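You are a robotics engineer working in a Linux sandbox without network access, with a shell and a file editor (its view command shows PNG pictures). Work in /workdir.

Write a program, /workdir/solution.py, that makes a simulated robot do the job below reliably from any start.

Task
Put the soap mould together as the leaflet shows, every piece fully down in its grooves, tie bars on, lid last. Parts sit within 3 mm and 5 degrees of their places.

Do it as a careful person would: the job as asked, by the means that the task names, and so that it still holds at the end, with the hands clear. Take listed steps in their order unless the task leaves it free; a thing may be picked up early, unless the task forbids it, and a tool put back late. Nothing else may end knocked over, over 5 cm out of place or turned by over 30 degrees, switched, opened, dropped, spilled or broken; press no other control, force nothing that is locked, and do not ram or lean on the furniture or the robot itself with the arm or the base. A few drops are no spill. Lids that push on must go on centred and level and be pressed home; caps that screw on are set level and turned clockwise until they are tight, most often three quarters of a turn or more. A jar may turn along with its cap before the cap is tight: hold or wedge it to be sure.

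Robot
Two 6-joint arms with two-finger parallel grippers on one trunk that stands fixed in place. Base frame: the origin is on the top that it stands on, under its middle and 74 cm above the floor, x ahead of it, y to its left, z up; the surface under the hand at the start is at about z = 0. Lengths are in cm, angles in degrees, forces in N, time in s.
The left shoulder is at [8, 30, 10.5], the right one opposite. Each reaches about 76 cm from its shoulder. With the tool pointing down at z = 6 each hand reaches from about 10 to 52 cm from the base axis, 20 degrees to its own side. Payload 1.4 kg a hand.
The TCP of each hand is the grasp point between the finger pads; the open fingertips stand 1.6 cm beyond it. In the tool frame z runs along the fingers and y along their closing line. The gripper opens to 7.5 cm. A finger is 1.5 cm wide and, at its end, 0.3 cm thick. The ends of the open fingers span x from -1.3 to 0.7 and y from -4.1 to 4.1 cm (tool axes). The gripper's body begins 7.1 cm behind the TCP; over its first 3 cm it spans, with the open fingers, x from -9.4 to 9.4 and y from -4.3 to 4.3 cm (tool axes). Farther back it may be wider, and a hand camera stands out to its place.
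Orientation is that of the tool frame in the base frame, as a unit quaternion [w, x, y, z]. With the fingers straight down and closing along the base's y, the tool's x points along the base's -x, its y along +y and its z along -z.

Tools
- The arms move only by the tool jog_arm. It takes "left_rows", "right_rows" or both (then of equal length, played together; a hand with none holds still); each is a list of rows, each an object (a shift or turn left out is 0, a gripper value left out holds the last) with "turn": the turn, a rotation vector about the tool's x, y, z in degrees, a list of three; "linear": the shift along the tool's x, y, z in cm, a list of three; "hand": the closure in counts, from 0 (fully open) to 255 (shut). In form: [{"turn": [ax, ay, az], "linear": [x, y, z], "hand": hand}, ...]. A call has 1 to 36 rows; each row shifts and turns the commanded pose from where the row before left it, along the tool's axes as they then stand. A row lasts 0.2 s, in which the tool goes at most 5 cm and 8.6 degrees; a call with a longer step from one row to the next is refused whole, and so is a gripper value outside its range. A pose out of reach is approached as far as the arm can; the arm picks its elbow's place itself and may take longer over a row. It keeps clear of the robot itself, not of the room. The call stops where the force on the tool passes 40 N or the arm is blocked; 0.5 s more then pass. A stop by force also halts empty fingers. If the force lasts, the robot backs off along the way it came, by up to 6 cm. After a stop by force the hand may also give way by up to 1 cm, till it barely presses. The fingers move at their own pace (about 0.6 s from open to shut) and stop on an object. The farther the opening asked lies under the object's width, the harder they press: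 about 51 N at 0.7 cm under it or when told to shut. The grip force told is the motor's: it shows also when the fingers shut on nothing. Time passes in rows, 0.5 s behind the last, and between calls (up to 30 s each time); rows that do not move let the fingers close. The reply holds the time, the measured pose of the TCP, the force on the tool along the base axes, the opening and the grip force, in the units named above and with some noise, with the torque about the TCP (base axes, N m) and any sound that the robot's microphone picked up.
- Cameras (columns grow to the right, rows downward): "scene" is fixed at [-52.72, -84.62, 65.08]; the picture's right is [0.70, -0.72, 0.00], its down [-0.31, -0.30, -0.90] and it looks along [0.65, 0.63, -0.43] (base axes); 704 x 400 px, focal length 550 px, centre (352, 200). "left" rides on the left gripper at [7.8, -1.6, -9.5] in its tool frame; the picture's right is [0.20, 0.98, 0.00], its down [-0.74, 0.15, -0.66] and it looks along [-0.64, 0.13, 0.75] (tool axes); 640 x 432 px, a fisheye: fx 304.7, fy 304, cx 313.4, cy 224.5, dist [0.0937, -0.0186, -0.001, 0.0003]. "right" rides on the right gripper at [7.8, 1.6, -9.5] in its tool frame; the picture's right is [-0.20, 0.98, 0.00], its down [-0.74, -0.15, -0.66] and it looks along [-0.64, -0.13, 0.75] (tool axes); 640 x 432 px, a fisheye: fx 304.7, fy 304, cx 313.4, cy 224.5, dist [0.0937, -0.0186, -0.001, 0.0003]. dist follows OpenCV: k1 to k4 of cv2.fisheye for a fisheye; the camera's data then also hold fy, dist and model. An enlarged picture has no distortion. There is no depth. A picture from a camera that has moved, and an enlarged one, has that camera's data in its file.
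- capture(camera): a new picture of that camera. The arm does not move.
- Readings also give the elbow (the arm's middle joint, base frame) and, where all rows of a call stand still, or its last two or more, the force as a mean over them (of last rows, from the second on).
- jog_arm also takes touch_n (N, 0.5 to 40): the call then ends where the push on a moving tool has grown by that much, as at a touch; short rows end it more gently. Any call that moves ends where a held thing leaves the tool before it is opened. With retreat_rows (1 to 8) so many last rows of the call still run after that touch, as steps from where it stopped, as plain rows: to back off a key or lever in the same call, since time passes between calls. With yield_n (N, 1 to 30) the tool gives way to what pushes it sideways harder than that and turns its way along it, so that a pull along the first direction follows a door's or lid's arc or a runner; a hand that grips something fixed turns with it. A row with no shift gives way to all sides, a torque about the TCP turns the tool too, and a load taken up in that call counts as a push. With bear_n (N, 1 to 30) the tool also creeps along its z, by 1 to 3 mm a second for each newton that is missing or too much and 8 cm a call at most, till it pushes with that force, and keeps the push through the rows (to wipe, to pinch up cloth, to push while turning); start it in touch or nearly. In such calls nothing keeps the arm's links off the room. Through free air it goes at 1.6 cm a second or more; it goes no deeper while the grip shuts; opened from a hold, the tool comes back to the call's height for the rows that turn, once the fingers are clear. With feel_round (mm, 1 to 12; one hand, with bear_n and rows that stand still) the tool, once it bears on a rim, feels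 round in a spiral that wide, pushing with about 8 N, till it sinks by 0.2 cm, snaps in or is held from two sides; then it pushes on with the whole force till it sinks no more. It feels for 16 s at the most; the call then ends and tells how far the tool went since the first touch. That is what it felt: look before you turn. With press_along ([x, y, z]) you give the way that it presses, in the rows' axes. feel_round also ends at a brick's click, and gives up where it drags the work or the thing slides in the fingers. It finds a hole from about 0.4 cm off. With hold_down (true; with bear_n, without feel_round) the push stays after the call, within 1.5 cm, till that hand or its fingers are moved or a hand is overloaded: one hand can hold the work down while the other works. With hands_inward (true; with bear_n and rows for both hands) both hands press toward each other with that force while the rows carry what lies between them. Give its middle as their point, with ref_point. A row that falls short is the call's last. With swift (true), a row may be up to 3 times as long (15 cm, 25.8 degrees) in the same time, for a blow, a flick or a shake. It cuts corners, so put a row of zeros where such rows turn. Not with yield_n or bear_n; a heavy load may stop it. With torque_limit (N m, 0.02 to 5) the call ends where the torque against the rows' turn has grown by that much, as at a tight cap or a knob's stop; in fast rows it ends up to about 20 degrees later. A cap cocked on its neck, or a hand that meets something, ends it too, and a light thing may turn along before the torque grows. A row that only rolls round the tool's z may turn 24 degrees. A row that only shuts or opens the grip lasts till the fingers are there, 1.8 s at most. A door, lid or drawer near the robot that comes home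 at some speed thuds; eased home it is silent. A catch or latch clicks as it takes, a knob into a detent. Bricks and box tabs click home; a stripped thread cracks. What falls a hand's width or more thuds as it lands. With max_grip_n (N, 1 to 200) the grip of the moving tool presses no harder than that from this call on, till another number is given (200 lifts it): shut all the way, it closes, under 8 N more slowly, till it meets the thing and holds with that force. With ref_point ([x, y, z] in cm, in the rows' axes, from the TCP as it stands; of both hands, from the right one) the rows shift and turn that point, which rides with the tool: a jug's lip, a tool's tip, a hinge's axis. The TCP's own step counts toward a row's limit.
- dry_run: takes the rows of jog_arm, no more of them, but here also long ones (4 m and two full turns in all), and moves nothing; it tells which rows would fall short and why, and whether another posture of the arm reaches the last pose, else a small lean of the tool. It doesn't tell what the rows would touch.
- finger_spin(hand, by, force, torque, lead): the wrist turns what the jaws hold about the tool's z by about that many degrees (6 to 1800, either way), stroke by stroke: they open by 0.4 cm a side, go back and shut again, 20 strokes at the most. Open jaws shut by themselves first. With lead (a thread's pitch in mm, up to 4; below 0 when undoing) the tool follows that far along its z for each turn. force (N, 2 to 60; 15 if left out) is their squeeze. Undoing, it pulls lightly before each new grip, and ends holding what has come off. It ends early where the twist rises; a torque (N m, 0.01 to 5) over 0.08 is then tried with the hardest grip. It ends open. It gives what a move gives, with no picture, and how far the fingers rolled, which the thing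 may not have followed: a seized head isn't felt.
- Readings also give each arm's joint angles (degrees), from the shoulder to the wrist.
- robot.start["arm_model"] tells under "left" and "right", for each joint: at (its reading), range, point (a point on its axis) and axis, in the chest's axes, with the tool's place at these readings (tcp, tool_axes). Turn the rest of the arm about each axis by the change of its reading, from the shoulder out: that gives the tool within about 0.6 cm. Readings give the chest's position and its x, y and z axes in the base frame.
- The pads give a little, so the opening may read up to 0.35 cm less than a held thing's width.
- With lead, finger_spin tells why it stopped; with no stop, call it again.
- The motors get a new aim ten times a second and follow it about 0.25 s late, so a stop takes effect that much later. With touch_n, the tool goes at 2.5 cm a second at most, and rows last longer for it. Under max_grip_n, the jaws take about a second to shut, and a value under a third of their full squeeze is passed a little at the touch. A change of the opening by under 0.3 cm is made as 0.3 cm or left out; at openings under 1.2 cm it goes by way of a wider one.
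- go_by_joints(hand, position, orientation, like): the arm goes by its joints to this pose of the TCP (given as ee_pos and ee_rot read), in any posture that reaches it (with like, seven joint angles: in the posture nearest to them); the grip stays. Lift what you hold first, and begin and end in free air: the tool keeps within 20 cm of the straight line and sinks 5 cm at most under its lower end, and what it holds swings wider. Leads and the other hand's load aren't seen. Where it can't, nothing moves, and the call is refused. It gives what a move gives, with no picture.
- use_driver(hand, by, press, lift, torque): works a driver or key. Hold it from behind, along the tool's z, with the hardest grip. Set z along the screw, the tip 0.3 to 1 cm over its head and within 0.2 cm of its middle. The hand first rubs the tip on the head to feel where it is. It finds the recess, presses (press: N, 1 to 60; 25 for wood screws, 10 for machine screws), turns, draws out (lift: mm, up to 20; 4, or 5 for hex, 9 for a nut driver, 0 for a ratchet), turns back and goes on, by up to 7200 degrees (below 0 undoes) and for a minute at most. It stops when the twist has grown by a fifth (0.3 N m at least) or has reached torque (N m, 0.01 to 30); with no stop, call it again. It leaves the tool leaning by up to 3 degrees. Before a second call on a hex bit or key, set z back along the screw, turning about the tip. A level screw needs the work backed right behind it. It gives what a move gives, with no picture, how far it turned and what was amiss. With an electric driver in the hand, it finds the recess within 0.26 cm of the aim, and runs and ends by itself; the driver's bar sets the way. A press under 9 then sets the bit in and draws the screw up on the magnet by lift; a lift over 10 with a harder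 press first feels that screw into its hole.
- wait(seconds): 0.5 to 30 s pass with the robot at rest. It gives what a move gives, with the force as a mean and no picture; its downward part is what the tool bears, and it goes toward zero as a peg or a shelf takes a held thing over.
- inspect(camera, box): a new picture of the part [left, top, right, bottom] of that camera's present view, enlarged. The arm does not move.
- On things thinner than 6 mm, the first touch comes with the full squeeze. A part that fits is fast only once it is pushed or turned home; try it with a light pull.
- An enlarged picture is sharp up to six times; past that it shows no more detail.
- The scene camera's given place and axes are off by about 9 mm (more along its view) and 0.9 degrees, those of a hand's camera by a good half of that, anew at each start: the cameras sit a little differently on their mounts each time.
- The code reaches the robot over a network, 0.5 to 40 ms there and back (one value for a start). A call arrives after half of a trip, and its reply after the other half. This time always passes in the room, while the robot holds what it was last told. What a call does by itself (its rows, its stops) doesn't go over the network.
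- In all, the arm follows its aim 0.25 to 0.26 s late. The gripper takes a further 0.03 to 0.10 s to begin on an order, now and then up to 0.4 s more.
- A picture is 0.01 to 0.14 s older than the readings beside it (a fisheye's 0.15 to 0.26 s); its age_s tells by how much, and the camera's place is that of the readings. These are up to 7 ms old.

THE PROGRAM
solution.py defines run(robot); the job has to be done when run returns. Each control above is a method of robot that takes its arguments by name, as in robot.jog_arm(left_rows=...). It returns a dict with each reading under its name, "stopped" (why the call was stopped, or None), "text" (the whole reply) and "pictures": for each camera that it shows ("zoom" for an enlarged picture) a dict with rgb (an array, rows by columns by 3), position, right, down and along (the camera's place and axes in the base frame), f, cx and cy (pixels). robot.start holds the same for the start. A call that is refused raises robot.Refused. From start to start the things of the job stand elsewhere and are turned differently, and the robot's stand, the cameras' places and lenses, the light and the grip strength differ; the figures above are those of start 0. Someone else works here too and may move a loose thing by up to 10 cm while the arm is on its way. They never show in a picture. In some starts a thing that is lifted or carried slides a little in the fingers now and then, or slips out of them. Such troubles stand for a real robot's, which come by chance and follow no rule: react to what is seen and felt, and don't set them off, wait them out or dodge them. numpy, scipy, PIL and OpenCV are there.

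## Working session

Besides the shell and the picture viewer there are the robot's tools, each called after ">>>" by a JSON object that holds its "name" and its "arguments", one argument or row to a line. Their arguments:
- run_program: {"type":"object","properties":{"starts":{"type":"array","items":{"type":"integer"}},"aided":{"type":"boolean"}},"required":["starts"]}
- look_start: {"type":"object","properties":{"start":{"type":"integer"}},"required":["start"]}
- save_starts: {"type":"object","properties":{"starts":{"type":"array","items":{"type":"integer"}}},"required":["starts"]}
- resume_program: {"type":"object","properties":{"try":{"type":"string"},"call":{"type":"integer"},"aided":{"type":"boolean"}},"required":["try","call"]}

Start 0 reads:
clock: 0.0
left_ee_pos: [39.72, 29.59, 10.58]
left_ee_rot: [-0.007, -0.001, 1.0, -0.003]
left_wrist_force: [0.3, 0.6, -0.1]
left_torque: [0.05, 0.03, 0.0]
left_width: 7.5
left_finger_force: 0.0
left_joint angles: [0.5, 25.2, 0.0, 78.2, 77.4, 89.7, 0.5]
left_elbow: [19.21, 29.91, 34.42]
right_ee_pos: [39.75, -29.59, 12.05]
right_ee_rot: [-0.014, 0.002, 1.0, 0.002]
right_wrist_force: [-0.1, 0.7, 0.3]
right_torque: [0.01, -0.02, -0.01]
right_width: 7.5
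right_finger_force: 0.1
right_joint angles: [0.5, 26.2, 0.0, 73.5, 81.9, 89.7, 0.7]
right_elbow: [19.69, -29.89, 34.21]
chest position: [0.0, 0.0, 10.49]
chest axes: [[1.0, 0.0, 0.0], [0.0, 1.0, 0.0], [0.0, 0.0, 1.0]]
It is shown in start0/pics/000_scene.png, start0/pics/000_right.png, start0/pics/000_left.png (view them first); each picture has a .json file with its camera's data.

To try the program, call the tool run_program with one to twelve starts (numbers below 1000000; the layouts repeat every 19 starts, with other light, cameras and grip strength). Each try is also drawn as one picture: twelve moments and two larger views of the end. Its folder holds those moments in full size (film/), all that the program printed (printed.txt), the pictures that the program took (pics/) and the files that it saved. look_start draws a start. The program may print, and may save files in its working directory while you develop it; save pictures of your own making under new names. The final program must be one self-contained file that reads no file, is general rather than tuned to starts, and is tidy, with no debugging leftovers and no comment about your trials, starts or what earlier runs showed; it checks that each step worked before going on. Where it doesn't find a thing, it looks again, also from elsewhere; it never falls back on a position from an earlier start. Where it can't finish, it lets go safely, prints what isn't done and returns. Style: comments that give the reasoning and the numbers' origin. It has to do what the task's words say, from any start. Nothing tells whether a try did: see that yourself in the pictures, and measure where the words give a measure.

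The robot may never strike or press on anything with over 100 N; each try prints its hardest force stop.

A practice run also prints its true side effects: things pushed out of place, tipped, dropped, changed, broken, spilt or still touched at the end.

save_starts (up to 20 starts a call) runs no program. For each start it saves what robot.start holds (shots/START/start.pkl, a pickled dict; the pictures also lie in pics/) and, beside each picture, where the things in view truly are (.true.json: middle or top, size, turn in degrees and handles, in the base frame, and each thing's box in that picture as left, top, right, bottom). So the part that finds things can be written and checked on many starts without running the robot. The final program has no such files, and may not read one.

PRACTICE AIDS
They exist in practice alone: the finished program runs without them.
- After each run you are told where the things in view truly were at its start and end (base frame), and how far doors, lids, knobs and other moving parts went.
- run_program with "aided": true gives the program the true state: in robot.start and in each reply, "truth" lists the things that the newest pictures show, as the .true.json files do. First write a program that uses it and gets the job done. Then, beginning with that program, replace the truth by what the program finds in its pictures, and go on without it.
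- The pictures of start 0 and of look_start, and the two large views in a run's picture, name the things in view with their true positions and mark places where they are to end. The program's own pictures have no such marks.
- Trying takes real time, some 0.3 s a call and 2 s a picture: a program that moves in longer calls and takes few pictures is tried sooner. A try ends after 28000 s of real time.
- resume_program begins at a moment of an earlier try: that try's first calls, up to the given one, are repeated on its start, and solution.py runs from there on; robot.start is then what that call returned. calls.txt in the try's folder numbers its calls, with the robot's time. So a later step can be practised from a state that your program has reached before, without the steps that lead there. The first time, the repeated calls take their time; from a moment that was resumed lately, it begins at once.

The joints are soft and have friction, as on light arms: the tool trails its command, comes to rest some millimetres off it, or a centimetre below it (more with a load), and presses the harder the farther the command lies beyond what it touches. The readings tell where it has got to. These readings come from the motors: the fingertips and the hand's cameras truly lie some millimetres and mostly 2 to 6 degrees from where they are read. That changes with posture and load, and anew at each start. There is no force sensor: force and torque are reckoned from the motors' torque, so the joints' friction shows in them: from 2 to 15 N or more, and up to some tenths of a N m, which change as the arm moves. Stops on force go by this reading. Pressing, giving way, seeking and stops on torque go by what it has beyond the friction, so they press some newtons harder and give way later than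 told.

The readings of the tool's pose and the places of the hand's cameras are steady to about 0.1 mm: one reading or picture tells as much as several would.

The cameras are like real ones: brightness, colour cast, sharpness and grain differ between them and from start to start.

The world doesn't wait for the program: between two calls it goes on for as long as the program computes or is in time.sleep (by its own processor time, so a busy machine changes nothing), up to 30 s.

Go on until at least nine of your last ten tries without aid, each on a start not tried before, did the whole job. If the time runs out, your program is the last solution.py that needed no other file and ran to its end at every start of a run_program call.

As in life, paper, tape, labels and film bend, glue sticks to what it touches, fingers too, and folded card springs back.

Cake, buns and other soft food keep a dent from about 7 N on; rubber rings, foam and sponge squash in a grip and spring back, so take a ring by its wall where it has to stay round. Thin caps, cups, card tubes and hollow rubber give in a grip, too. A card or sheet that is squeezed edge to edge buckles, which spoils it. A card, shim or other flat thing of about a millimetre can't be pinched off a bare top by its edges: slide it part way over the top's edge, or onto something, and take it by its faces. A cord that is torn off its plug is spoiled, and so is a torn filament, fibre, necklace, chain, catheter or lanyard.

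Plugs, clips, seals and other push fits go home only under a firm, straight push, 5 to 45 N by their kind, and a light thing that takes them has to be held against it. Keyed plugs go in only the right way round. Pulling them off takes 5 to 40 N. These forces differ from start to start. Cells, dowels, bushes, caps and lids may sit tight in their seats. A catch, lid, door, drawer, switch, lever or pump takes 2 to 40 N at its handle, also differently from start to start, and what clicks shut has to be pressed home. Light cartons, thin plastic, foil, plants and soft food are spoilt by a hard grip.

```bash
cd /workdir; ls -laR . | head -50; cat start0/pics/*.json; nproc; free -g; python3 -c "import numpy, scipy, cv2, sys; print(numpy.__version__, scipy.__version__, cv2.__version__, sys.version)"
```

```text
.:
total 16
drwxr-xr-x  4 agent agent 4096 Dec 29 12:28 .
drwxr-xr-x 22 root  root  4096 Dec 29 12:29 ..
drwxr-xr-x  2 agent agent 4096 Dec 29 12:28 pics
drwxr-xr-x  3 agent agent 4096 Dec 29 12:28 start0

./pics:
total 8
drwxr-xr-x 2 agent agent 4096 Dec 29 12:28 .
drwxr-xr-x 4 agent agent 4096 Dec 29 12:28 ..

./start0:
total 12
drwxr-xr-x 3 agent agent 4096 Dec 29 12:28 .
drwxr-xr-x 4 agent agent 4096 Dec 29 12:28 ..
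drwxr-xr-x 2 agent agent 4096 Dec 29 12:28 pics

./start0/pics:
total 1152
drwxr-xr-x 2 agent agent   4096 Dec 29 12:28 .
drwxr-xr-x 3 agent agent   4096 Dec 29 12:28 ..
-rw-r--r-- 1 agent agent    272 Jan  1  1970 000_left.json
-rw-r--r-- 1 agent agent 325124 Jan  1  1970 000_left.png
-rw-r--r-- 1 agent agent    273 Jan  1  1970 000_right.json
-rw-r--r-- 1 agent agent 340741 Jan  1  1970 000_right.png
-rw-r--r-- 1 agent agent    193 Jan  1  1970 000_scene.json
-rw-r--r-- 1 agent agent 485805 Jan  1  1970 000_scene.png
{"position": [31.99, 28.04, 20.16], "right": [-0.2055, 0.9787, -0.0007], "down": [0.7471, 0.1574, 0.6458], "along": [0.6322, 0.1322, -0.7635], "f": 304.7, "cx": 313.4, "cy": 224.5, "fy": 304.0, "dist": [0.0937, -0.0186, -0.001, 0.0003], "model": "fisheye", "age_s": 0.168}{"position": [32.21, -27.94, 21.74], "right": [0.2047, 0.9788, 0.0007], "down": [0.7561, -0.1586, 0.6349], "along": [0.6216, -0.1295, -0.7726], "f": 304.7, "cx": 313.4, "cy": 224.5, "fy": 304.0, "dist": [0.0937, -0.0186, -0.001, 0.0003], "model": "fisheye", "age_s": 0.247}{"position": [-52.72, -84.62, 65.08], "right": [0.6975, -0.7166, 0.0], "down": [-0.3082, -0.3, -0.9028], "along": [0.6469, 0.6297, -0.4301], "f": 549.5, "cx": 352.0, "cy": 200.0, "age_s": 0.04}2
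               total        used        free      shared  buff/cache   available
Mem:               3           0           3           0           0           3
Swap:              0           0           0
2.3.5 1.16.1 4.12.0 3.13.15 (main, Aug  5 2026, 12:25:43) [GCC 15.3.0]
```

View /workdir/start0/pics/000_scene.png

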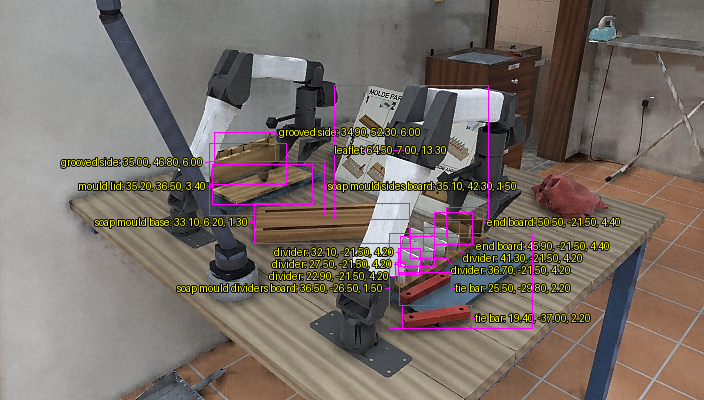

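View /workdir/start0/pics/000_right.png

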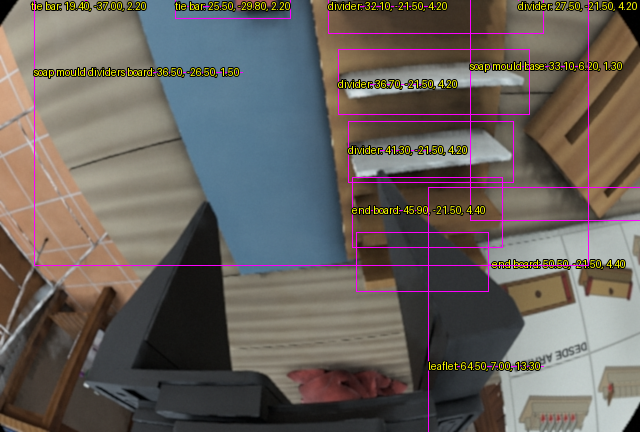

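View /workdir/start0/pics/000_left.png

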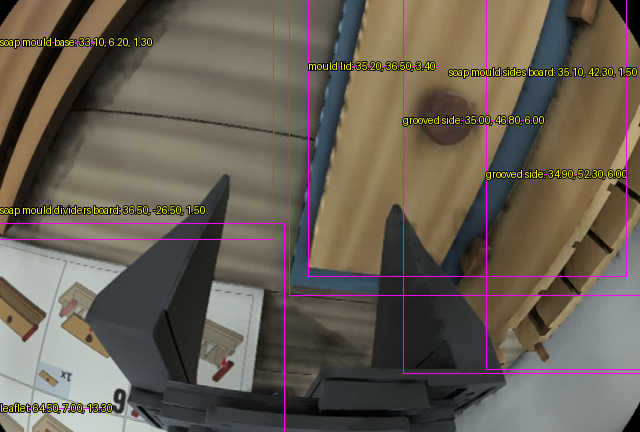

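>>> {"name": "save_starts", "arguments": {
  "starts": [0,1,2,3,4,5,6,7,8,9,10,11,12,13,14,15,16,17,18]
}}

```text
shots/0: start.pkl, pics/000_scene.true.json, pics/000_right.true.json, pics/000_left.true.json
shots/1: start.pkl, pics/000_scene.true.json, pics/000_right.true.json, pics/000_left.true.json
shots/2: start.pkl, pics/000_scene.true.json, pics/000_right.true.json, pics/000_left.true.json
shots/3: start.pkl, pics/000_scene.true.json, pics/000_right.true.json, pics/000_left.true.json
shots/4: start.pkl, pics/000_scene.true.json, pics/000_right.true.json, pics/000_left.true.json
shots/5: start.pkl, pics/000_scene.true.json, pics/000_right.true.json, pics/000_left.true.json
shots/6: start.pkl, pics/000_scene.true.json, pics/000_right.true.json, pics/000_left.true.json
shots/7: start.pkl, pics/000_scene.true.json, pics/000_right.true.json, pics/000_left.true.json
shots/8: start.pkl, pics/000_scene.true.json, pics/000_right.true.json, pics/000_left.true.json
shots/9: start.pkl, pics/000_scene.true.json, pics/000_right.true.json, pics/000_left.true.json
shots/10: start.pkl, pics/000_scene.true.json, pics/000_right.true.json, pics/000_left.true.json
shots/11: start.pkl, pics/000_scene.true.json, pics/000_right.true.json, pics/000_left.true.json
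shots/12: start.pkl, pics/000_scene.true.json, pics/000_right.true.json, pics/000_left.true.json
shots/13: start.pkl, pics/000_scene.true.json, pics/000_right.true.json, pics/000_left.true.json
shots/14: start.pkl, pics/000_scene.true.json, pics/000_right.true.json, pics/000_left.true.json
shots/15: start.pkl, pics/000_scene.true.json, pics/000_right.true.json, pics/000_left.true.json
shots/16: start.pkl, pics/000_scene.true.json, pics/000_right.true.json, pics/000_left.true.json
shots/17: start.pkl, pics/000_scene.true.json, pics/000_right.true.json, pics/000_left.true.json
shots/18: start.pkl, pics/000_scene.true.json, pics/000_right.true.json, pics/000_left.true.json
```

```bash
cd /workdir; ls shots/0 shots/0/pics; cat shots/0/pics/000_scene.true.json; echo; python3 -c "
import pickle
s=pickle.load(open('shots/0/start.pkl','rb'))
for k,v in s.items():
    if k=='pictures':
        for c,p in v.items(): print(c,{a:(b.shape if a=='rgb' else b) for a,b in p.items()})
    else: print(k,v)
"
```

```text
shots/0:
pics
start.pkl

shots/0/pics:
000_left.json
000_left.png
000_left.true.json
000_right.json
000_right.png
000_right.true.json
000_scene.json
000_scene.png
000_scene.true.json
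{"time_s": 0.0, "things": [{"name": "soap mould base", "centre": [33.1, 6.2, 1.3], "size": [37.0, 15.0, 2.6], "yaw": 141.0, "tilt": 0, "foot_top_z": [0.0, 2.6], "box": [254, 203, 409, 243]}, {"name": "grooved side", "centre": [34.9, 52.3, 6.0], "size": [33.0, 1.4, 9.2], "yaw": 1.0, "tilt": 0, "foot_top_z": [1.4, 10.6], "box": [214, 132, 275, 161]}, {"name": "grooved side", "centre": [35.0, 46.8, 6.0], "size": [33.0, 1.4, 9.2], "yaw": -179.0, "tilt": 0, "foot_top_z": [1.4, 10.6], "box": [209, 143, 286, 184]}, {"name": "mould lid", "centre": [35.2, 36.5, 3.4], "size": [27.8, 11.3, 4.0], "yaw": 1.0, "tilt": 0, "foot_top_z": [1.4, 5.4], "box": [212, 164, 312, 204]}, {"name": "end board", "centre": [50.5, -21.5, 4.4], "size": [1.0, 9.6, 6.0], "yaw": 0.0, "tilt": 0, "foot_top_z": [1.4, 7.4], "box": [446, 207, 483, 237]}, {"name": "end board", "centre": [45.9, -21.5, 4.4], "size": [1.0, 9.6, 6.0], "yaw": 0.0, "tilt": 0, "foot_top_z": [1.4, 7.4], "box": [434, 212, 472, 244]}, {"name": "divider", "centre": [41.3, -21.5, 4.2], "size": [0.4, 9.6, 5.5], "yaw": 0.0, "tilt": 0, "foot_top_z": [1.4, 6.9], "box": [423, 221, 459, 251]}, {"name": "divider", "centre": [36.7, -21.5, 4.2], "size": [0.4, 9.6, 5.5], "yaw": 0.0, "tilt": 0, "foot_top_z": [1.4, 6.9], "box": [410, 227, 447, 258]}, {"name": "divider", "centre": [32.1, -21.5, 4.2], "size": [0.4, 9.6, 5.5], "yaw": 0.0, "tilt": 0, "foot_top_z": [1.4, 6.9], "box": [400, 236, 434, 266]}, {"name": "divider", "centre": [27.5, -21.5, 4.2], "size": [0.4, 9.6, 5.5], "yaw": 0.0, "tilt": 0, "foot_top_z": [1.4, 6.9], "box": [398, 248, 420, 274]}, {"name": "divider", "centre": [22.9, -21.5, 4.2], "size": [0.4, 9.6, 5.5], "yaw": 0.0, "tilt": 0, "foot_top_z": [1.4, 6.9], "box": [395, 262, 405, 283]}, {"name": "tie bar", "centre": [19.4, -37.0, 2.2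], "size": [2.2, 12.8, 1.5], "yaw": -121.0, "tilt": 0, "foot_top_z": [1.4, 2.9], "box": [402, 305, 471, 328]}, {"name": "tie bar", "centre": [25.5, -29.8, 2.2], "size": [2.2, 12.8, 1.5], "yaw": -95.0, "tilt": 0, "foot_top_z": [1.4, 2.9], "box": [399, 272, 451, 305]}, {"name": "soap mould dividers board", "centre": [36.5, -26.5, 1.5], "size": [23.0, 35.0, 3.0], "yaw": -90.0, "tilt": 0, "foot_top_z": [0.0, 3.0], "box": [389, 233, 532, 328]}, {"name": "soap mould sides board", "centre": [35.1, 42.3, 1.5], "size": [25.0, 35.0, 3.0], "yaw": -89.0, "tilt": 0, "foot_top_z": [0.0, 3.0], "box": [209, 161, 324, 215]}, {"name": "leaflet", "centre": [64.5, 7.0, 13.3], "size": [42.0, 19.3, 26.5], "yaw": -90.0, "tilt": 0, "foot_top_z": [0.0, 26.5], "box": [334, 85, 488, 219]}]}
stopped None
text clock: 0.0
left_ee_pos: [39.72, 29.59, 10.58]
left_ee_rot: [-0.007, -0.001, 1.0, -0.003]
left_wrist_force: [0.3, 0.6, -0.1]
left_torque: [0.05, 0.03, 0.0]
left_width: 7.5
left_finger_force: 0.0
left_joint angles: [0.5, 25.2, 0.0, 78.2, 77.4, 89.7, 0.5]
left_elbow: [19.21, 29.91, 34.42]
right_ee_pos: [39.75, -29.59, 12.05]
right_ee_rot: [-0.014, 0.002, 1.0, 0.002]
right_wrist_force: [-0.1, 0.7, 0.3]
right_torque: [0.01, -0.02, -0.01]
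right_width: 7.5
right_finger_force: 0.1
right_joint angles: [0.5, 26.2, 0.0, 73.5, 81.9, 89.7, 0.7]
right_elbow: [19.69, -29.89, 34.21]
chest position: [0.0, 0.0, 10.49]
chest axes: [[1.0, 0.0, 0.0], [0.0, 1.0, 0.0], [0.0, 0.0, 1.0]]
clock 0.0
left_ee_pos [39.72, 29.59, 10.58]
left_ee_rot [-0.007, -0.001, 1.0, -0.003]
left_wrist_force [0.3, 0.6, -0.1]
left_torque [0.05, 0.03, 0.0]
left_width 7.5
left_finger_force 0.0
left_joint angles [0.5, 25.2, 0.0, 78.2, 77.4, 89.7, 0.5]
left_elbow [19.21, 29.91, 34.42]
right_ee_pos [39.75, -29.59, 12.05]
right_ee_rot [-0.014, 0.002, 1.0, 0.002]
right_wrist_force [-0.1, 0.7, 0.3]
right_torque [0.01, -0.02, -0.01]
right_width 7.5
right_finger_force 0.1
right_joint angles [0.5, 26.2, 0.0, 73.5, 81.9, 89.7, 0.7]
right_elbow [19.69, -29.89, 34.21]
chest position [0.0, 0.0, 10.49]
chest axes [[1.0, 0.0, 0.0], [0.0, 1.0, 0.0], [0.0, 0.0, 1.0]]
scene {'position': array([-52.72, -84.62,  65.08]), 'right': array([ 0.6975, -0.7166,  0.    ]), 'down': array([-0.3082, -0.3   , -0.9028]), 'along': array([ 0.6469,  0.6297, -0.4301]), 'f': 549.5, 'cx': 352.0, 'cy': 200.0, 'age_s': 0.04, 'rgb': (400, 704, 3)}
right {'position': array([ 32.21, -27.94,  21.74]), 'right': array([2.047e-01, 9.788e-01, 7.000e-04]), 'down': array([ 0.7561, -0.1586,  0.6349]), 'along': array([ 0.6216, -0.1295, -0.7726]), 'f': 304.7, 'cx': 313.4, 'cy': 224.5, 'fy': 304.0, 'dist': array([ 0.0937, -0.0186, -0.001 ,  0.0003]), 'model': 'fisheye', 'age_s': 0.247, 'rgb': (432, 640, 3)}
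left {'position': array([31.99, 28.04, 20.16]), 'right': array([-2.055e-01,  9.787e-01, -7.000e-04]), 'down': array([0.7471, 0.1574, 0.6458]), 'along': array([ 0.6322,  0.1322, -0.7635]), 'f': 304.7, 'cx': 313.4, 'cy': 224.5, 'fy': 304.0, 'dist': array([ 0.0937, -0.0186, -0.001 ,  0.0003]), 'model': 'fisheye', 'age_s': 0.168, 'rgb': (432, 640, 3)}
arm_model {'left': {'at': [0.47, 25.19, 0.0, 78.24, 77.37, 89.67, 0.53], 'range': [[-148.0, 173.0], [-88.0, 118.0], [0.0, 0.0], [2.0, 175.0], [-88.0, 88.0], [2.0, 178.0], [-118.0, 118.0]], 'point': [[6.0, 30.0, -4.09], [8.0, 29.98, 0.0], [8.0, 29.98, 0.0], [19.24, 29.89, 23.89], [44.46, 29.68, 24.04], [48.3, 29.65, 16.59], [44.31, 29.67, 13.11]], 'axis': [[0.0, 0.0, -1.0], [0.0082, 1.0, 0.0], [0.0, 0.0, 0.0], [0.0082, 1.0, 0.0], [0.0082, 1.0, 0.0], [0.9999, -0.0082, -0.014], [0.014, 0.0056, 0.9999]], 'slides': [False, False, False, False, False, False, False], 'tcp': [39.72, 29.59, 0.07], 'tool_axes': [[-0.9999, -0.0011, 0.014], [-0.0011, 1.0, -0.0056], [-0.014, -0.0056, -0.9999]]}, 'right': {'at': [0.47, 26.2, 0.0, 73.54, 81.85, 89.74, 0.66], 'range': [[-148.0, 173.0], [-88.0, 118.0], [0.0, 0.0], [2.0, 175.0], [-88.0, 88.0], [2.0, 178.0], [-118.0, 118.0]], 'point': [[6.0, -30.0, -4.09], [8.0, -29.98, 0.0], [8.0, -29.98, 0.0], [19.66, -29.89, 23.69], [44.82, -29.68, 25.46], [48.56, -29.65, 17.95], [44.51, -29.67, 14.53]], 'axis': [[0.0, 0.0, 1.0], [-0.0081, 1.0, 0.0], [0.0, 0.0, 0.0], [-0.0081, 1.0, 0.0], [-0.0081, 1.0, 0.0], [-0.9996, -0.0081, 0.0278], [-0.0279, 0.0042, -0.9996]], 'slides': [False, False, False, False, False, False, False], 'tcp': [39.75, -29.6, 1.56], 'tool_axes': [[-0.9996, 0.0033, 0.0279], [0.0034, 1.0, 0.0041], [-0.0279, 0.0042, -0.9996]]}}
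```

```bash
cd /workdir; python3 -c "
import json
for i in range(19):
    t=json.load(open(f'shots/{i}/pics/000_scene.true.json'))
    print(i)
    T=t if isinstance(t,list) else t.get('things',t)
    for o in T: print('   ',{k:v for k,v in o.items() if k!='box'})
" | head -80
```

```text
0
    {'name': 'soap mould base', 'centre': [33.1, 6.2, 1.3], 'size': [37.0, 15.0, 2.6], 'yaw': 141.0, 'tilt': 0, 'foot_top_z': [0.0, 2.6]}
    {'name': 'grooved side', 'centre': [34.9, 52.3, 6.0], 'size': [33.0, 1.4, 9.2], 'yaw': 1.0, 'tilt': 0, 'foot_top_z': [1.4, 10.6]}
    {'name': 'grooved side', 'centre': [35.0, 46.8, 6.0], 'size': [33.0, 1.4, 9.2], 'yaw': -179.0, 'tilt': 0, 'foot_top_z': [1.4, 10.6]}
    {'name': 'mould lid', 'centre': [35.2, 36.5, 3.4], 'size': [27.8, 11.3, 4.0], 'yaw': 1.0, 'tilt': 0, 'foot_top_z': [1.4, 5.4]}
    {'name': 'end board', 'centre': [50.5, -21.5, 4.4], 'size': [1.0, 9.6, 6.0], 'yaw': 0.0, 'tilt': 0, 'foot_top_z': [1.4, 7.4]}
    {'name': 'end board', 'centre': [45.9, -21.5, 4.4], 'size': [1.0, 9.6, 6.0], 'yaw': 0.0, 'tilt': 0, 'foot_top_z': [1.4, 7.4]}
    {'name': 'divider', 'centre': [41.3, -21.5, 4.2], 'size': [0.4, 9.6, 5.5], 'yaw': 0.0, 'tilt': 0, 'foot_top_z': [1.4, 6.9]}
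    {'name': 'divider', 'centre': [36.7, -21.5, 4.2], 'size': [0.4, 9.6, 5.5], 'yaw': 0.0, 'tilt': 0, 'foot_top_z': [1.4, 6.9]}
    {'name': 'divider', 'centre': [32.1, -21.5, 4.2], 'size': [0.4, 9.6, 5.5], 'yaw': 0.0, 'tilt': 0, 'foot_top_z': [1.4, 6.9]}
    {'name': 'divider', 'centre': [27.5, -21.5, 4.2], 'size': [0.4, 9.6, 5.5], 'yaw': 0.0, 'tilt': 0, 'foot_top_z': [1.4, 6.9]}
    {'name': 'divider', 'centre': [22.9, -21.5, 4.2], 'size': [0.4, 9.6, 5.5], 'yaw': 0.0, 'tilt': 0, 'foot_top_z': [1.4, 6.9]}
    {'name': 'tie bar', 'centre': [19.4, -37.0, 2.2], 'size': [2.2, 12.8, 1.5], 'yaw': -121.0, 'tilt': 0, 'foot_top_z': [1.4, 2.9]}
    {'name': 'tie bar', 'centre': [25.5, -29.8, 2.2], 'size': [2.2, 12.8, 1.5], 'yaw': -95.0, 'tilt': 0, 'foot_top_z': [1.4, 2.9]}
    {'name': 'soap mould dividers board', 'centre': [36.5, -26.5, 1.5], 'size': [23.0, 35.0, 3.0], 'yaw': -90.0, 'tilt': 0, 'foot_top_z': [0.0, 3.0]}
    {'name': 'soap mould sides board', 'centre': [35.1, 42.3, 1.5], 'size': [25.0, 35.0, 3.0], 'yaw': -89.0, 'tilt': 0, 'foot_top_z': [0.0, 3.0]}
    {'name': 'leaflet', 'centre': [64.5, 7.0, 13.3], 'size': [42.0, 19.3, 26.5], 'yaw': -90.0, 'tilt': 0, 'foot_top_z': [0.0, 26.5]}
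1
    {'name': 'soap mould base', 'centre': [29.2, 5.2, 1.3], 'size': [37.0, 15.0, 2.6], 'yaw': 22.0, 'tilt': 0, 'foot_top_z': [0.0, 2.6]}
    {'name': 'grooved side', 'centre': [41.6, 53.4, 6.0], 'size': [33.0, 1.4, 9.2], 'yaw': 5.0, 'tilt': 0, 'foot_top_z': [1.4, 10.6]}
    {'name': 'grooved side', 'centre': [42.1, 47.9, 6.0], 'size': [33.0, 1.4, 9.2], 'yaw': -175.0, 'tilt': 0, 'foot_top_z': [1.4, 10.6]}
    {'name': 'mould lid', 'centre': [43.1, 37.6, 3.4], 'size': [27.8, 11.3, 4.0], 'yaw': 5.0, 'tilt': 0, 'foot_top_z': [1.4, 5.4]}
    {'name': 'end board', 'centre': [50.2, -21.7, 4.4], 'size': [1.0, 9.6, 6.0], 'yaw': 3.0, 'tilt': 0, 'foot_top_z': [1.4, 7.4]}
    {'name': 'end board', 'centre': [45.6, -22.0, 4.4], 'size': [1.0, 9.6, 6.0], 'yaw': 3.0, 'tilt': 0, 'foot_top_z': [1.4, 7.4]}
    {'name': 'divider', 'centre': [41.0, -22.2, 4.2], 'size': [0.4, 9.6, 5.5], 'yaw': 3.0, 'tilt': 0, 'foot_top_z': [1.4, 6.9]}
    {'name': 'divider', 'centre': [36.4, -22.5, 4.2], 'size': [0.4, 9.6, 5.5], 'yaw': 3.0, 'tilt': 0, 'foot_top_z': [1.4, 6.9]}
    {'name': 'divider', 'centre': [31.8, -22.8, 4.2], 'size': [0.4, 9.6, 5.5], 'yaw': 3.0, 'tilt': 0, 'foot_top_z': [1.4, 6.9]}
    {'name': 'divider', 'centre': [27.2, -23.0, 4.2], 'size': [0.4, 9.6, 5.5], 'yaw': 3.0, 'tilt': 0, 'foot_top_z': [1.4, 6.9]}
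    {'name': 'divider', 'centre': [22.6, -23.3, 4.2], 'size': [0.4, 9.6, 5.5], 'yaw': 3.0, 'tilt': 0, 'foot_top_z': [1.4, 6.9]}
    {'name': 'tie bar', 'centre': [33.4, -36.3, 2.2], 'size': [2.2, 12.8, 1.5], 'yaw': -153.0, 'tilt': 0, 'foot_top_z': [1.4, 2.9]}
    {'name': 'tie bar', 'centre': [51.5, -36.2, 2.2], 'size': [2.2, 12.8, 1.5], 'yaw': -39.0, 'tilt': 0, 'foot_top_z': [1.4, 2.9]}
    {'name': 'soap mould dividers board', 'centre': [36.5, -27.5, 1.5], 'size': [23.0, 35.0, 3.0], 'yaw': -87.0, 'tilt': 0, 'foot_top_z': [0.0, 3.0]}
    {'name': 'soap mould sides board', 'centre': [42.5, 43.4, 1.5], 'size': [25.0, 35.0, 3.0], 'yaw': -85.0, 'tilt': 0, 'foot_top_z': [0.0, 3.0]}
    {'name': 'leaflet', 'centre': [64.5, 7.0, 13.3], 'size': [42.0, 19.3, 26.5], 'yaw': -90.0, 'tilt': 0, 'foot_top_z': [0.0, 26.5]}
2
    {'name': 'soap mould base', 'centre': [32.5, 2.8, 1.3], 'size': [37.0, 15.0, 2.6], 'yaw': 157.0, 'tilt': 0, 'foot_top_z': [0.0, 2.6]}
    {'name': 'grooved side', 'centre': [34.3, 46.0, 6.0], 'size': [33.0, 1.4, 9.2], 'yaw': 3.0, 'tilt': 0, 'foot_top_z': [1.4, 10.6]}
    {'name': 'grooved side', 'centre': [34.6, 40.6, 6.0], 'size': [33.0, 1.4, 9.2], 'yaw': -177.0, 'tilt': 0, 'foot_top_z': [1.4, 10.6]}
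    {'name': 'mould lid', 'centre': [35.2, 30.3, 3.4], 'size': [27.8, 11.3, 4.0], 'yaw': 3.0, 'tilt': 0, 'foot_top_z': [1.4, 5.4]}
    {'name': 'end board', 'centre': [50.5, -26.5, 4.4], 'size': [1.0, 9.6, 6.0], 'yaw': 0.0, 'tilt': 0, 'foot_top_z': [1.4, 7.4]}
    {'name': 'end board', 'centre': [45.9, -26.5, 4.4], 'size': [1.0, 9.6, 6.0], 'yaw': 0.0, 'tilt': 0, 'foot_top_z': [1.4, 7.4]}
    {'name': 'divider', 'centre': [41.3, -26.5, 4.2], 'size': [0.4, 9.6, 5.5], 'yaw': 0.0, 'tilt': 0, 'foot_top_z': [1.4, 6.9]}
    {'name': 'divider', 'centre': [36.7, -26.5, 4.2], 'size': [0.4, 9.6, 5.5], 'yaw': 0.0, 'tilt': 0, 'foot_top_z': [1.4, 6.9]}
    {'name': 'divider', 'centre': [32.1, -26.5, 4.2], 'size': [0.4, 9.6, 5.5], 'yaw': 0.0, 'tilt': 0, 'foot_top_z': [1.4, 6.9]}
    {'name': 'divider', 'centre': [27.5, -26.5, 4.2], 'size': [0.4, 9.6, 5.5], 'yaw': 0.0, 'tilt': 0, 'foot_top_z': [1.4, 6.9]}
    {'name': 'divider', 'centre': [22.9, -26.5, 4.2], 'size': [0.4, 9.6, 5.5], 'yaw': 0.0, 'tilt': 0, 'foot_top_z': [1.4, 6.9]}
    {'name': 'tie bar', 'centre': [22.1, -41.6, 2.2], 'size': [2.2, 12.8, 1.5], 'yaw': -13.0, 'tilt': 0, 'foot_top_z': [1.4, 2.9]}
    {'name': 'tie bar', 'centre': [55.9, -32.4, 1.1], 'size': [2.2, 12.8, 1.5], 'yaw': 91.0, 'tilt': 90, 'foot_top_z': [0.0, 2.2]}
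    {'name': 'soap mould dividers board', 'centre': [36.5, -31.5, 1.5], 'size': [23.0, 35.0, 3.0], 'yaw': -90.0, 'tilt': 0, 'foot_top_z': [0.0, 3.0]}
    {'name': 'soap mould sides board', 'centre': [34.9, 36.1, 1.5], 'size': [25.0, 35.0, 3.0], 'yaw': -87.0, 'tilt': 0, 'foot_top_z': [0.0, 3.0]}
    {'name': 'leaflet', 'centre': [64.5, 2.0, 13.3], 'size': [42.0, 19.3, 26.5], 'yaw': -90.0, 'tilt': 0, 'foot_top_z': [0.0, 26.5]}
3
    {'name': 'soap mould base', 'centre': [25.8, 6.7, 1.3], 'size': [37.0, 15.0, 2.6], 'yaw': -31.0, 'tilt': 0, 'foot_top_z': [0.0, 2.6]}
    {'name': 'grooved side', 'centre': [39.3, 54.1, 6.0], 'size': [33.0, 1.4, 9.2], 'yaw': 8.0, 'tilt': 0, 'foot_top_z': [1.4, 10.6]}
    {'name': 'grooved side', 'centre': [40.1, 48.6, 6.0], 'size': [33.0, 1.4, 9.2], 'yaw': -172.0, 'tilt': 0, 'foot_top_z': [1.4, 10.6]}
    {'name': 'mould lid', 'centre': [40.3, 37.6, 3.4], 'size': [27.8, 11.3, 4.0], 'yaw': -1.0, 'tilt': 0, 'foot_top_z': [1.4, 5.4]}
    {'name': 'end board', 'centre': [50.0, -20.7, 4.4], 'size': [1.0, 9.6, 6.0], 'yaw': 1.0, 'tilt': 0, 'foot_top_z': [1.4, 7.4]}
    {'name': 'end board', 'centre': [45.4, -20.8, 4.4], 'size': [1.0, 9.6, 6.0], 'yaw': 1.0, 'tilt': 0, 'foot_top_z': [1.4, 7.4]}
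    {'name': 'divider', 'centre': [40.8, -20.9, 4.2], 'size': [0.4, 9.6, 5.5], 'yaw': 1.0, 'tilt': 0, 'foot_top_z': [1.4, 6.9]}
    {'name': 'divider', 'centre': [36.2, -21.0, 4.2], 'size': [0.4, 9.6, 5.5], 'yaw': 1.0, 'tilt': 0, 'foot_top_z': [1.4, 6.9]}
    {'name': 'divider', 'centre': [31.6, -21.1, 4.2], 'size': [0.4, 9.6, 5.5], 'yaw': 1.0, 'tilt': 0, 'foot_top_z': [1.4, 6.9]}
    {'name': 'divider', 'centre': [27.0, -21.2, 4.2], 'size': [0.4, 9.6, 5.5], 'yaw': 1.0, 'tilt': 0, 'foot_top_z': [1.4, 6.9]}
    {'name': 'divider', 'centre': [22.4, -21.3, 4.2], 'size': [0.4, 9.6, 5.5], 'yaw': 1.0, 'tilt': 0, 'foot_top_z': [1.4, 6.9]}
    {'name': 'tie bar', 'centre': [26.2, -38.3, 2.0], 'size': [2.2, 12.8, 1.5], 'yaw': 41.0, 'tilt': 13, 'foot_top_z': [0.0, 4.1]}
    {'name': 'tie bar', 'centre': [42.1, -35.5, 2.2], 'size': [2.2, 12.8, 1.5], 'yaw': -120.0, 'tilt': 0, 'foot_top_z': [1.4, 2.9]}
    {'name': 'soap mould dividers board', 'centre': [36.1, -26.0, 1.5], 'size': [23.0, 35.0, 3.0], 'yaw': -89.0, 'tilt': 0, 'foot_top_z': [0.0, 3.0]}
    {'name': 'soap mould sides board', 'centre': [40.7, 44.2, 1.5], 'size': [25.0, 35.0, 3.0], 'yaw': -82.0, 'tilt': 0, 'foot_top_z': [0.0, 3.0]}
    {'name': 'leaflet', 'centre': [64.5, 7.0, 13.3], 'size': [42.0, 19.3, 26.5], 'yaw': -90.0, 'tilt': 0, 'foot_top_z': [0.0, 26.5]}
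4
    {'name': 'soap mould base', 'centre': [30.3, 7.3, 1.3], 'size': [37.0, 15.0, 2.6], 'yaw': -172.0, 'tilt': 0, 'foot_top_z': [0.0, 2.6]}
    {'name': 'grooved side', 'centre': [40.7, 49.6, 6.0], 'size': [33.0, 1.4, 9.2], 'yaw': -7.0, 'tilt': 0, 'foot_top_z': [1.4, 10.6]}
    {'name': 'grooved side', 'centre': [40.1, 44.2, 6.0], 'size': [33.0, 1.4, 9.2], 'yaw': 173.0, 'tilt': 0, 'foot_top_z': [1.4, 10.6]}
    {'name': 'mould lid', 'centre': [38.9, 33.9, 3.4], 'size': [27.8, 11.3, 4.0], 'yaw': -7.0, 'tilt': 0, 'foot_top_z': [1.4, 5.4]}
    {'name': 'end board', 'centre': [50.5, -26.5, 4.4], 'size': [1.0, 9.6, 6.0], 'yaw': 0.0, 'tilt': 0, 'foot_top_z': [1.4, 7.4]}
    {'name': 'end board', 'centre': [45.9, -26.5, 4.4], 'size': [1.0, 9.6, 6.0], 'yaw': 0.0, 'tilt': 0, 'foot_top_z': [1.4, 7.4]}
    {'name': 'divider', 'centre': [41.3, -26.5, 4.2], 'size': [0.4, 9.6, 5.5], 'yaw': 0.0, 'tilt': 0, 'foot_top_z': [1.4, 6.9]}
    {'name': 'divider', 'centre': [36.7, -26.5, 4.2], 'size': [0.4, 9.6, 5.5], 'yaw': 0.0, 'tilt': 0, 'foot_top_z': [1.4, 6.9]}
    {'name': 'divider', 'centre': [32.1, -26.5, 4.2], 'size': [0.4, 9.6, 5.5], 'yaw': 0.0, 'tilt': 0, 'foot_top_z': [1.4, 6.9]}
    {'name': 'divider', 'centre': [27.5, -26.5, 4.2], 'size': [0.4, 9.6, 5.5], 'yaw': 0.0, 'tilt': 0, 'foot_top_z': [1.4, 6.9]}
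    {'name': 'divider', 'centre': [22.9, -26.5, 4.2], 'size': [0.4, 9.6, 5.5], 'yaw': 0.0, 'tilt': 0, 'foot_top_z': [1.4, 6.9]}Traceback (most recent call last):
  File "<string>", line 7, in <module>
    for o in T: print('   ',{k:v for k,v in o.items() if k!='box'})
                ~~~~~^^^^^^^^^^^^^^^^^^^^^^^^^^^^^^^^^^^^^^^^^^^^^^
BrokenPipeError: [Errno 32] Broken pipe
```

```bash
cd /workdir; python3 -c "
import json,pickle
for i in range(19):
    T=json.load(open(f'shots/{i}/pics/000_scene.true.json'))['things']
    s=pickle.load(open(f'shots/{i}/start.pkl','rb'))
    def f(n): return ' '.join('(%.1f,%.1f,%.1f|%d%s)'%(*o['centre'],o['yaw'],('/t%d'%o['tilt'] if o['tilt'] else '')) for o in T if o['name']==n)
    print(i,'base',f('soap mould base'),'sides',f('grooved side'),'lid',f('mould lid'))
    print('    ties',f('tie bar'),'dboard',f('soap mould dividers board'),'sboard',f('soap mould sides board'),'leaf',f('leaflet'),'ndiv',sum(o['name']=='divider' for o in T), 'ends',f('end board'))
    print('    ',s['left_ee_pos'],s['right_ee_pos'],s['chest position'],s['pictures']['scene']['position'], sorted(set((o['name'],tuple(o['size'])) for o in T))==sorted(set((o['name'],tuple(o['size'])) for o in json.load(open(f'shots/0/pics/000_scene.true.json'))['things'])))
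"
```

```text
0 base (33.1,6.2,1.3|141) sides (34.9,52.3,6.0|1) (35.0,46.8,6.0|-179) lid (35.2,36.5,3.4|1)
    ties (19.4,-37.0,2.2|-121) (25.5,-29.8,2.2|-95) dboard (36.5,-26.5,1.5|-90) sboard (35.1,42.3,1.5|-89) leaf (64.5,7.0,13.3|-90) ndiv 5 ends (50.5,-21.5,4.4|0) (45.9,-21.5,4.4|0)
     [39.72, 29.59, 10.58] [39.75, -29.59, 12.05] [0.0, 0.0, 10.49] [-52.72 -84.62  65.08] True
1 base (29.2,5.2,1.3|22) sides (41.6,53.4,6.0|5) (42.1,47.9,6.0|-175) lid (43.1,37.6,3.4|5)
    ties (33.4,-36.3,2.2|-153) (51.5,-36.2,2.2|-39) dboard (36.5,-27.5,1.5|-87) sboard (42.5,43.4,1.5|-85) leaf (64.5,7.0,13.3|-90) ndiv 5 ends (50.2,-21.7,4.4|3) (45.6,-22.0,4.4|3)
     [39.63, 29.64, 12.99] [39.93, -29.58, 12.74] [-0.02, 0.01, 10.51] [-30.75 -71.46  37.94] True
2 base (32.5,2.8,1.3|157) sides (34.3,46.0,6.0|3) (34.6,40.6,6.0|-177) lid (35.2,30.3,3.4|3)
    ties (22.1,-41.6,2.2|-13) (55.9,-32.4,1.1|91/t90) dboard (36.5,-31.5,1.5|-90) sboard (34.9,36.1,1.5|-87) leaf (64.5,2.0,13.3|-90) ndiv 5 ends (50.5,-26.5,4.4|0) (45.9,-26.5,4.4|0)
     [39.76, 29.57, 11.53] [39.77, -29.64, 12.07] [-0.0, 0.03, 10.5] [-33.56 -67.71  38.08] True
3 base (25.8,6.7,1.3|-31) sides (39.3,54.1,6.0|8) (40.1,48.6,6.0|-172) lid (40.3,37.6,3.4|-1)
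    ties (26.2,-38.3,2.0|41/t13) (42.1,-35.5,2.2|-120) dboard (36.1,-26.0,1.5|-89) sboard (40.7,44.2,1.5|-82) leaf (64.5,7.0,13.3|-90) ndiv 5 ends (50.0,-20.7,4.4|1) (45.4,-20.8,4.4|1)
     [39.33, 29.59, 11.55] [39.76, -29.57, 12.07] [-0.0, -0.01, 10.5] [  3.72  19.66 111.23] True
4 base (30.3,7.3,1.3|-172) sides (40.7,49.6,6.0|-7) (40.1,44.2,6.0|173) lid (38.9,33.9,3.4|-7)
    ties (24.7,-36.0,2.2|103) (21.4,-42.3,2.2|95) dboard (36.5,-31.5,1.5|-90) sboard (39.6,39.7,1.5|-97) leaf (64.5,2.0,13.3|-90) ndiv 5 ends (50.5,-26.5,4.4|0) (45.9,-26.5,4.4|0)
     [39.62, 29.57, 11.51] [39.76, -29.6, 12.06] [0.01, -0.0, 10.49] [ -24.54 -106.54   61.52] True
5 base (21.0,-3.1,1.3|-64) sides (36.4,44.0,6.0|-8) (35.6,38.5,6.0|172) lid (34.1,28.3,3.4|-8)
    ties (29.6,-50.7,0.8|-90/t180) (43.0,-46.0,2.2|-4) dboard (36.5,-36.5,1.5|-90) sboard (34.9,34.1,1.5|-98) leaf (64.5,-3.0,13.3|-90) ndiv 5 ends (50.5,-31.5,4.4|0) (45.9,-31.5,4.4|0)
     [39.5, 29.57, 11.53] [39.74, -29.61, 12.07] [-0.01, -0.0, 10.5] [-44.5  -70.9   37.74] True
6 base (30.6,1.1,1.3|-4) sides (40.4,55.0,6.0|-6) (39.8,49.5,6.0|174) lid (35.8,34.0,3.4|-34)
    ties (33.3,-36.2,2.2|-20) (50.2,-40.3,0.8|-85) dboard (36.8,-27.3,1.5|-90) sboard (39.3,45.0,1.5|-96) leaf (64.5,7.0,13.3|-90) ndiv 5 ends (50.9,-22.4,4.4|0) (46.3,-22.3,4.4|0)
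     [39.59, 29.57, 11.53] [39.73, -29.56, 12.07] [-0.01, 0.02, 10.51] [  5.32  14.67 117.89] True
7 base (25.6,7.6,1.3|85) sides (34.8,53.8,6.0|-1) (34.7,48.3,6.0|179) lid (34.6,38.0,3.4|-1)
    ties (21.1,-36.7,2.2|82) (36.7,-34.7,2.2|125) dboard (36.5,-26.5,1.5|-90) sboard (34.7,43.8,1.5|-91) leaf (63.8,7.4,13.3|-90) ndiv 5 ends (50.5,-21.5,4.4|0) (45.9,-21.5,4.4|0)
     [39.65, 29.59, 11.48] [39.73, -29.6, 12.05] [0.0, -0.0, 10.52] [-28.03 -68.78  34.98] True
8 base (26.7,0.3,1.3|-174) sides (37.0,52.3,6.0|-1) (36.9,46.8,6.0|179) lid (34.6,27.7,3.2|146/t7)
    ties (40.1,-36.8,2.2|-88) (20.4,-34.0,2.2|120) dboard (36.5,-26.5,1.5|-90) sboard (36.9,42.3,1.5|-91) leaf (64.5,7.0,13.3|-90) ndiv 5 ends (50.5,-21.5,4.4|0) (45.9,-21.5,4.4|0)
     [39.84, 29.57, 11.67] [39.68, -29.58, 12.07] [0.0, 0.01, 10.51] [-54.83 -90.19  43.84] True
9 base (25.7,0.8,1.3|14) sides (37.4,43.2,6.0|-2) (37.2,37.7,6.0|178) lid (36.5,25.1,3.4|178)
    ties (28.6,-47.0,2.2|-80) (53.3,-47.5,2.2|89) dboard (36.5,-36.5,1.5|-90) sboard (37.0,33.2,1.5|-92) leaf (64.3,-2.7,13.3|-89) ndiv 5 ends (50.5,-31.5,4.4|0) (45.9,-31.5,4.4|0)
     [39.59, 29.61, 11.71] [39.61, -29.57, 12.25] [-0.02, -0.01, 10.5] [-7.93  0.22 62.56] True
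10 base (29.4,-0.7,1.3|-173) sides (41.0,49.8,6.0|-6) (40.4,44.3,6.0|174) lid (36.8,27.8,3.4|-128)
    ties (15.4,-36.9,0.8|-178/t180) (39.9,-41.8,2.2|-158) dboard (36.5,-31.5,1.5|-90) sboard (39.9,39.9,1.5|-96) leaf (64.5,2.0,13.3|-90) ndiv 5 ends (50.5,-26.5,4.4|0) (45.9,-26.5,4.4|0)
     [39.8, 29.57, 10.51] [39.67, -29.59, 12.12] [0.01, 0.0, 10.51] [  2.94  29.54 108.81] True
11 base (31.8,2.3,1.3|163) sides (33.7,51.5,6.0|5) (34.2,46.0,6.0|-175) lid (38.1,27.2,3.0|178/t11)
    ties (43.7,-31.0,2.2|-78) (37.3,-36.8,2.2|-88) dboard (36.5,-26.5,1.5|-90) sboard (34.5,41.5,1.5|-85) leaf (64.5,7.0,13.3|-90) ndiv 5 ends (50.5,-21.5,4.4|0) (45.9,-21.5,4.4|0)
     [39.7, 29.56, 11.56] [39.81, -29.59, 12.05] [0.0, -0.0, 10.49] [-12.1  -76.01  36.52] True
12 base (29.4,7.3,1.3|-27) sides (35.3,53.9,6.0|5) (35.8,48.5,6.0|-175) lid (36.8,38.2,3.4|5)
    ties (20.3,-31.4,2.2|-176) (51.0,-31.9,2.2|-75) dboard (35.4,-24.1,1.5|-95) sboard (36.2,44.0,1.5|-85) leaf (64.5,7.0,13.3|-90) ndiv 5 ends (49.8,-20.3,4.4|-5) (45.2,-19.9,4.4|-5)
     [39.63, 29.63, 11.48] [39.74, -29.59, 12.06] [0.0, 0.0, 10.49] [ -91.71 -166.1    84.45] True
13 base (28.6,4.9,1.3|177) sides (35.6,51.1,6.0|-4) (35.2,45.6,6.0|176) lid (35.5,26.5,3.2|-156/t7)
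    ties (34.5,-38.1,2.2|102) (50.4,-30.6,2.2|94) dboard (38.1,-26.9,1.5|-91) sboard (34.9,41.1,1.5|-94) leaf (64.5,7.0,13.3|-90) ndiv 5 ends (52.3,-22.3,4.4|-1) (47.7,-22.2,4.4|-1)
     [39.81, 29.59, 11.67] [39.61, -29.63, 12.18] [0.01, -0.01, 10.49] [-26.75 -67.03  35.43] True
14 base (27.3,7.2,1.3|15) sides (35.1,52.9,6.0|-2) (34.9,47.4,6.0|178) lid (34.6,37.1,3.4|-2)
    ties (22.7,-36.7,2.2|121) (51.0,-37.3,2.2|153) dboard (36.5,-26.5,1.5|-90) sboard (34.8,42.9,1.5|-92) leaf (64.5,7.0,13.3|-90) ndiv 5 ends (50.5,-21.5,4.4|0) (45.9,-21.5,4.4|0)
     [39.79, 29.56, 11.01] [39.77, -29.54, 12.04] [-0.0, -0.01, 10.5] [ -68.63 -127.34   82.82] True
15 base (31.4,11.6,1.3|-82) sides (35.6,58.8,6.0|2) (35.8,53.3,6.0|-178) lid (36.1,43.0,3.4|2)
    ties (20.5,-31.3,2.2|37) (52.9,-30.0,2.2|41) dboard (36.6,-22.5,1.5|-89) sboard (35.9,48.8,1.5|-88) leaf (64.5,12.0,13.3|-90) ndiv 5 ends (50.5,-17.3,4.4|1) (45.9,-17.3,4.4|1)
     [39.41, 29.55, 11.54] [39.68, -29.58, 12.06] [-0.0, -0.02, 10.49] [ -28.05 -108.27   44.75] True
16 base (27.0,6.6,1.3|-7) sides (32.8,44.8,6.0|10) (33.8,39.4,6.0|-170) lid (35.6,29.2,3.4|10)
    ties (23.9,-42.2,2.2|110) (50.5,-45.4,2.2|5) dboard (37.7,-37.5,1.5|-92) sboard (34.6,34.9,1.5|-80) leaf (64.5,-3.0,13.3|-90) ndiv 5 ends (51.8,-32.9,4.4|-2) (47.2,-32.8,4.4|-2)
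     [39.76, 29.6, 10.64] [39.68, -29.65, 12.06] [-0.01, 0.02, 10.51] [ -0.35 -96.15  43.2 ] True
17 base (26.6,11.2,1.3|170) sides (34.2,57.7,6.0|4) (34.6,52.2,6.0|-176) lid (35.3,41.9,3.4|4)
    ties (18.9,-31.8,2.2|-36) (47.4,-31.3,2.2|-135) dboard (33.9,-23.8,1.5|-93) sboard (34.9,47.7,1.5|-86) leaf (59.5,12.0,13.3|-90) ndiv 5 ends (48.1,-19.6,4.4|-3) (43.6,-19.3,4.4|-3)
     [39.83, 29.59, 12.06] [39.76, -29.58, 12.56] [-0.01, 0.01, 10.5] [  3.91 -84.74  39.02] True
18 base (29.2,-1.2,1.3|-143) sides (38.1,43.6,6.0|7) (38.8,38.1,6.0|-173) lid (40.1,27.9,3.4|7)
    ties (48.3,-45.5,2.2|149) dboard (36.5,-36.5,1.5|-90) sboard (39.3,33.7,1.5|-83) leaf (64.5,-3.0,13.3|-90) ndiv 5 ends (50.5,-31.5,4.4|0) (45.9,-31.5,4.4|0)
     [39.53, 29.63, 11.48] [39.66, -29.59, 12.06] [-0.0, 0.01, 10.47] [  6.02  22.09 113.51] True
```

```bash
cd /workdir; python3 -c "
import pickle,numpy as np,cv2
ims=[pickle.load(open(f'shots/{i}/start.pkl','rb'))['pictures']['scene']['rgb'] for i in range(19)]
ims.append(ims[0]*0)
for k in range(2):
    sel=ims[k*6:k*6+6]
    m=np.vstack([np.hstack(sel[r*2:r*2+2]) for r in range(3)])
    cv2.imwrite(f'pics/scenes{k}.png',m[...,::-1])
"
```

```text
(no output)
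```

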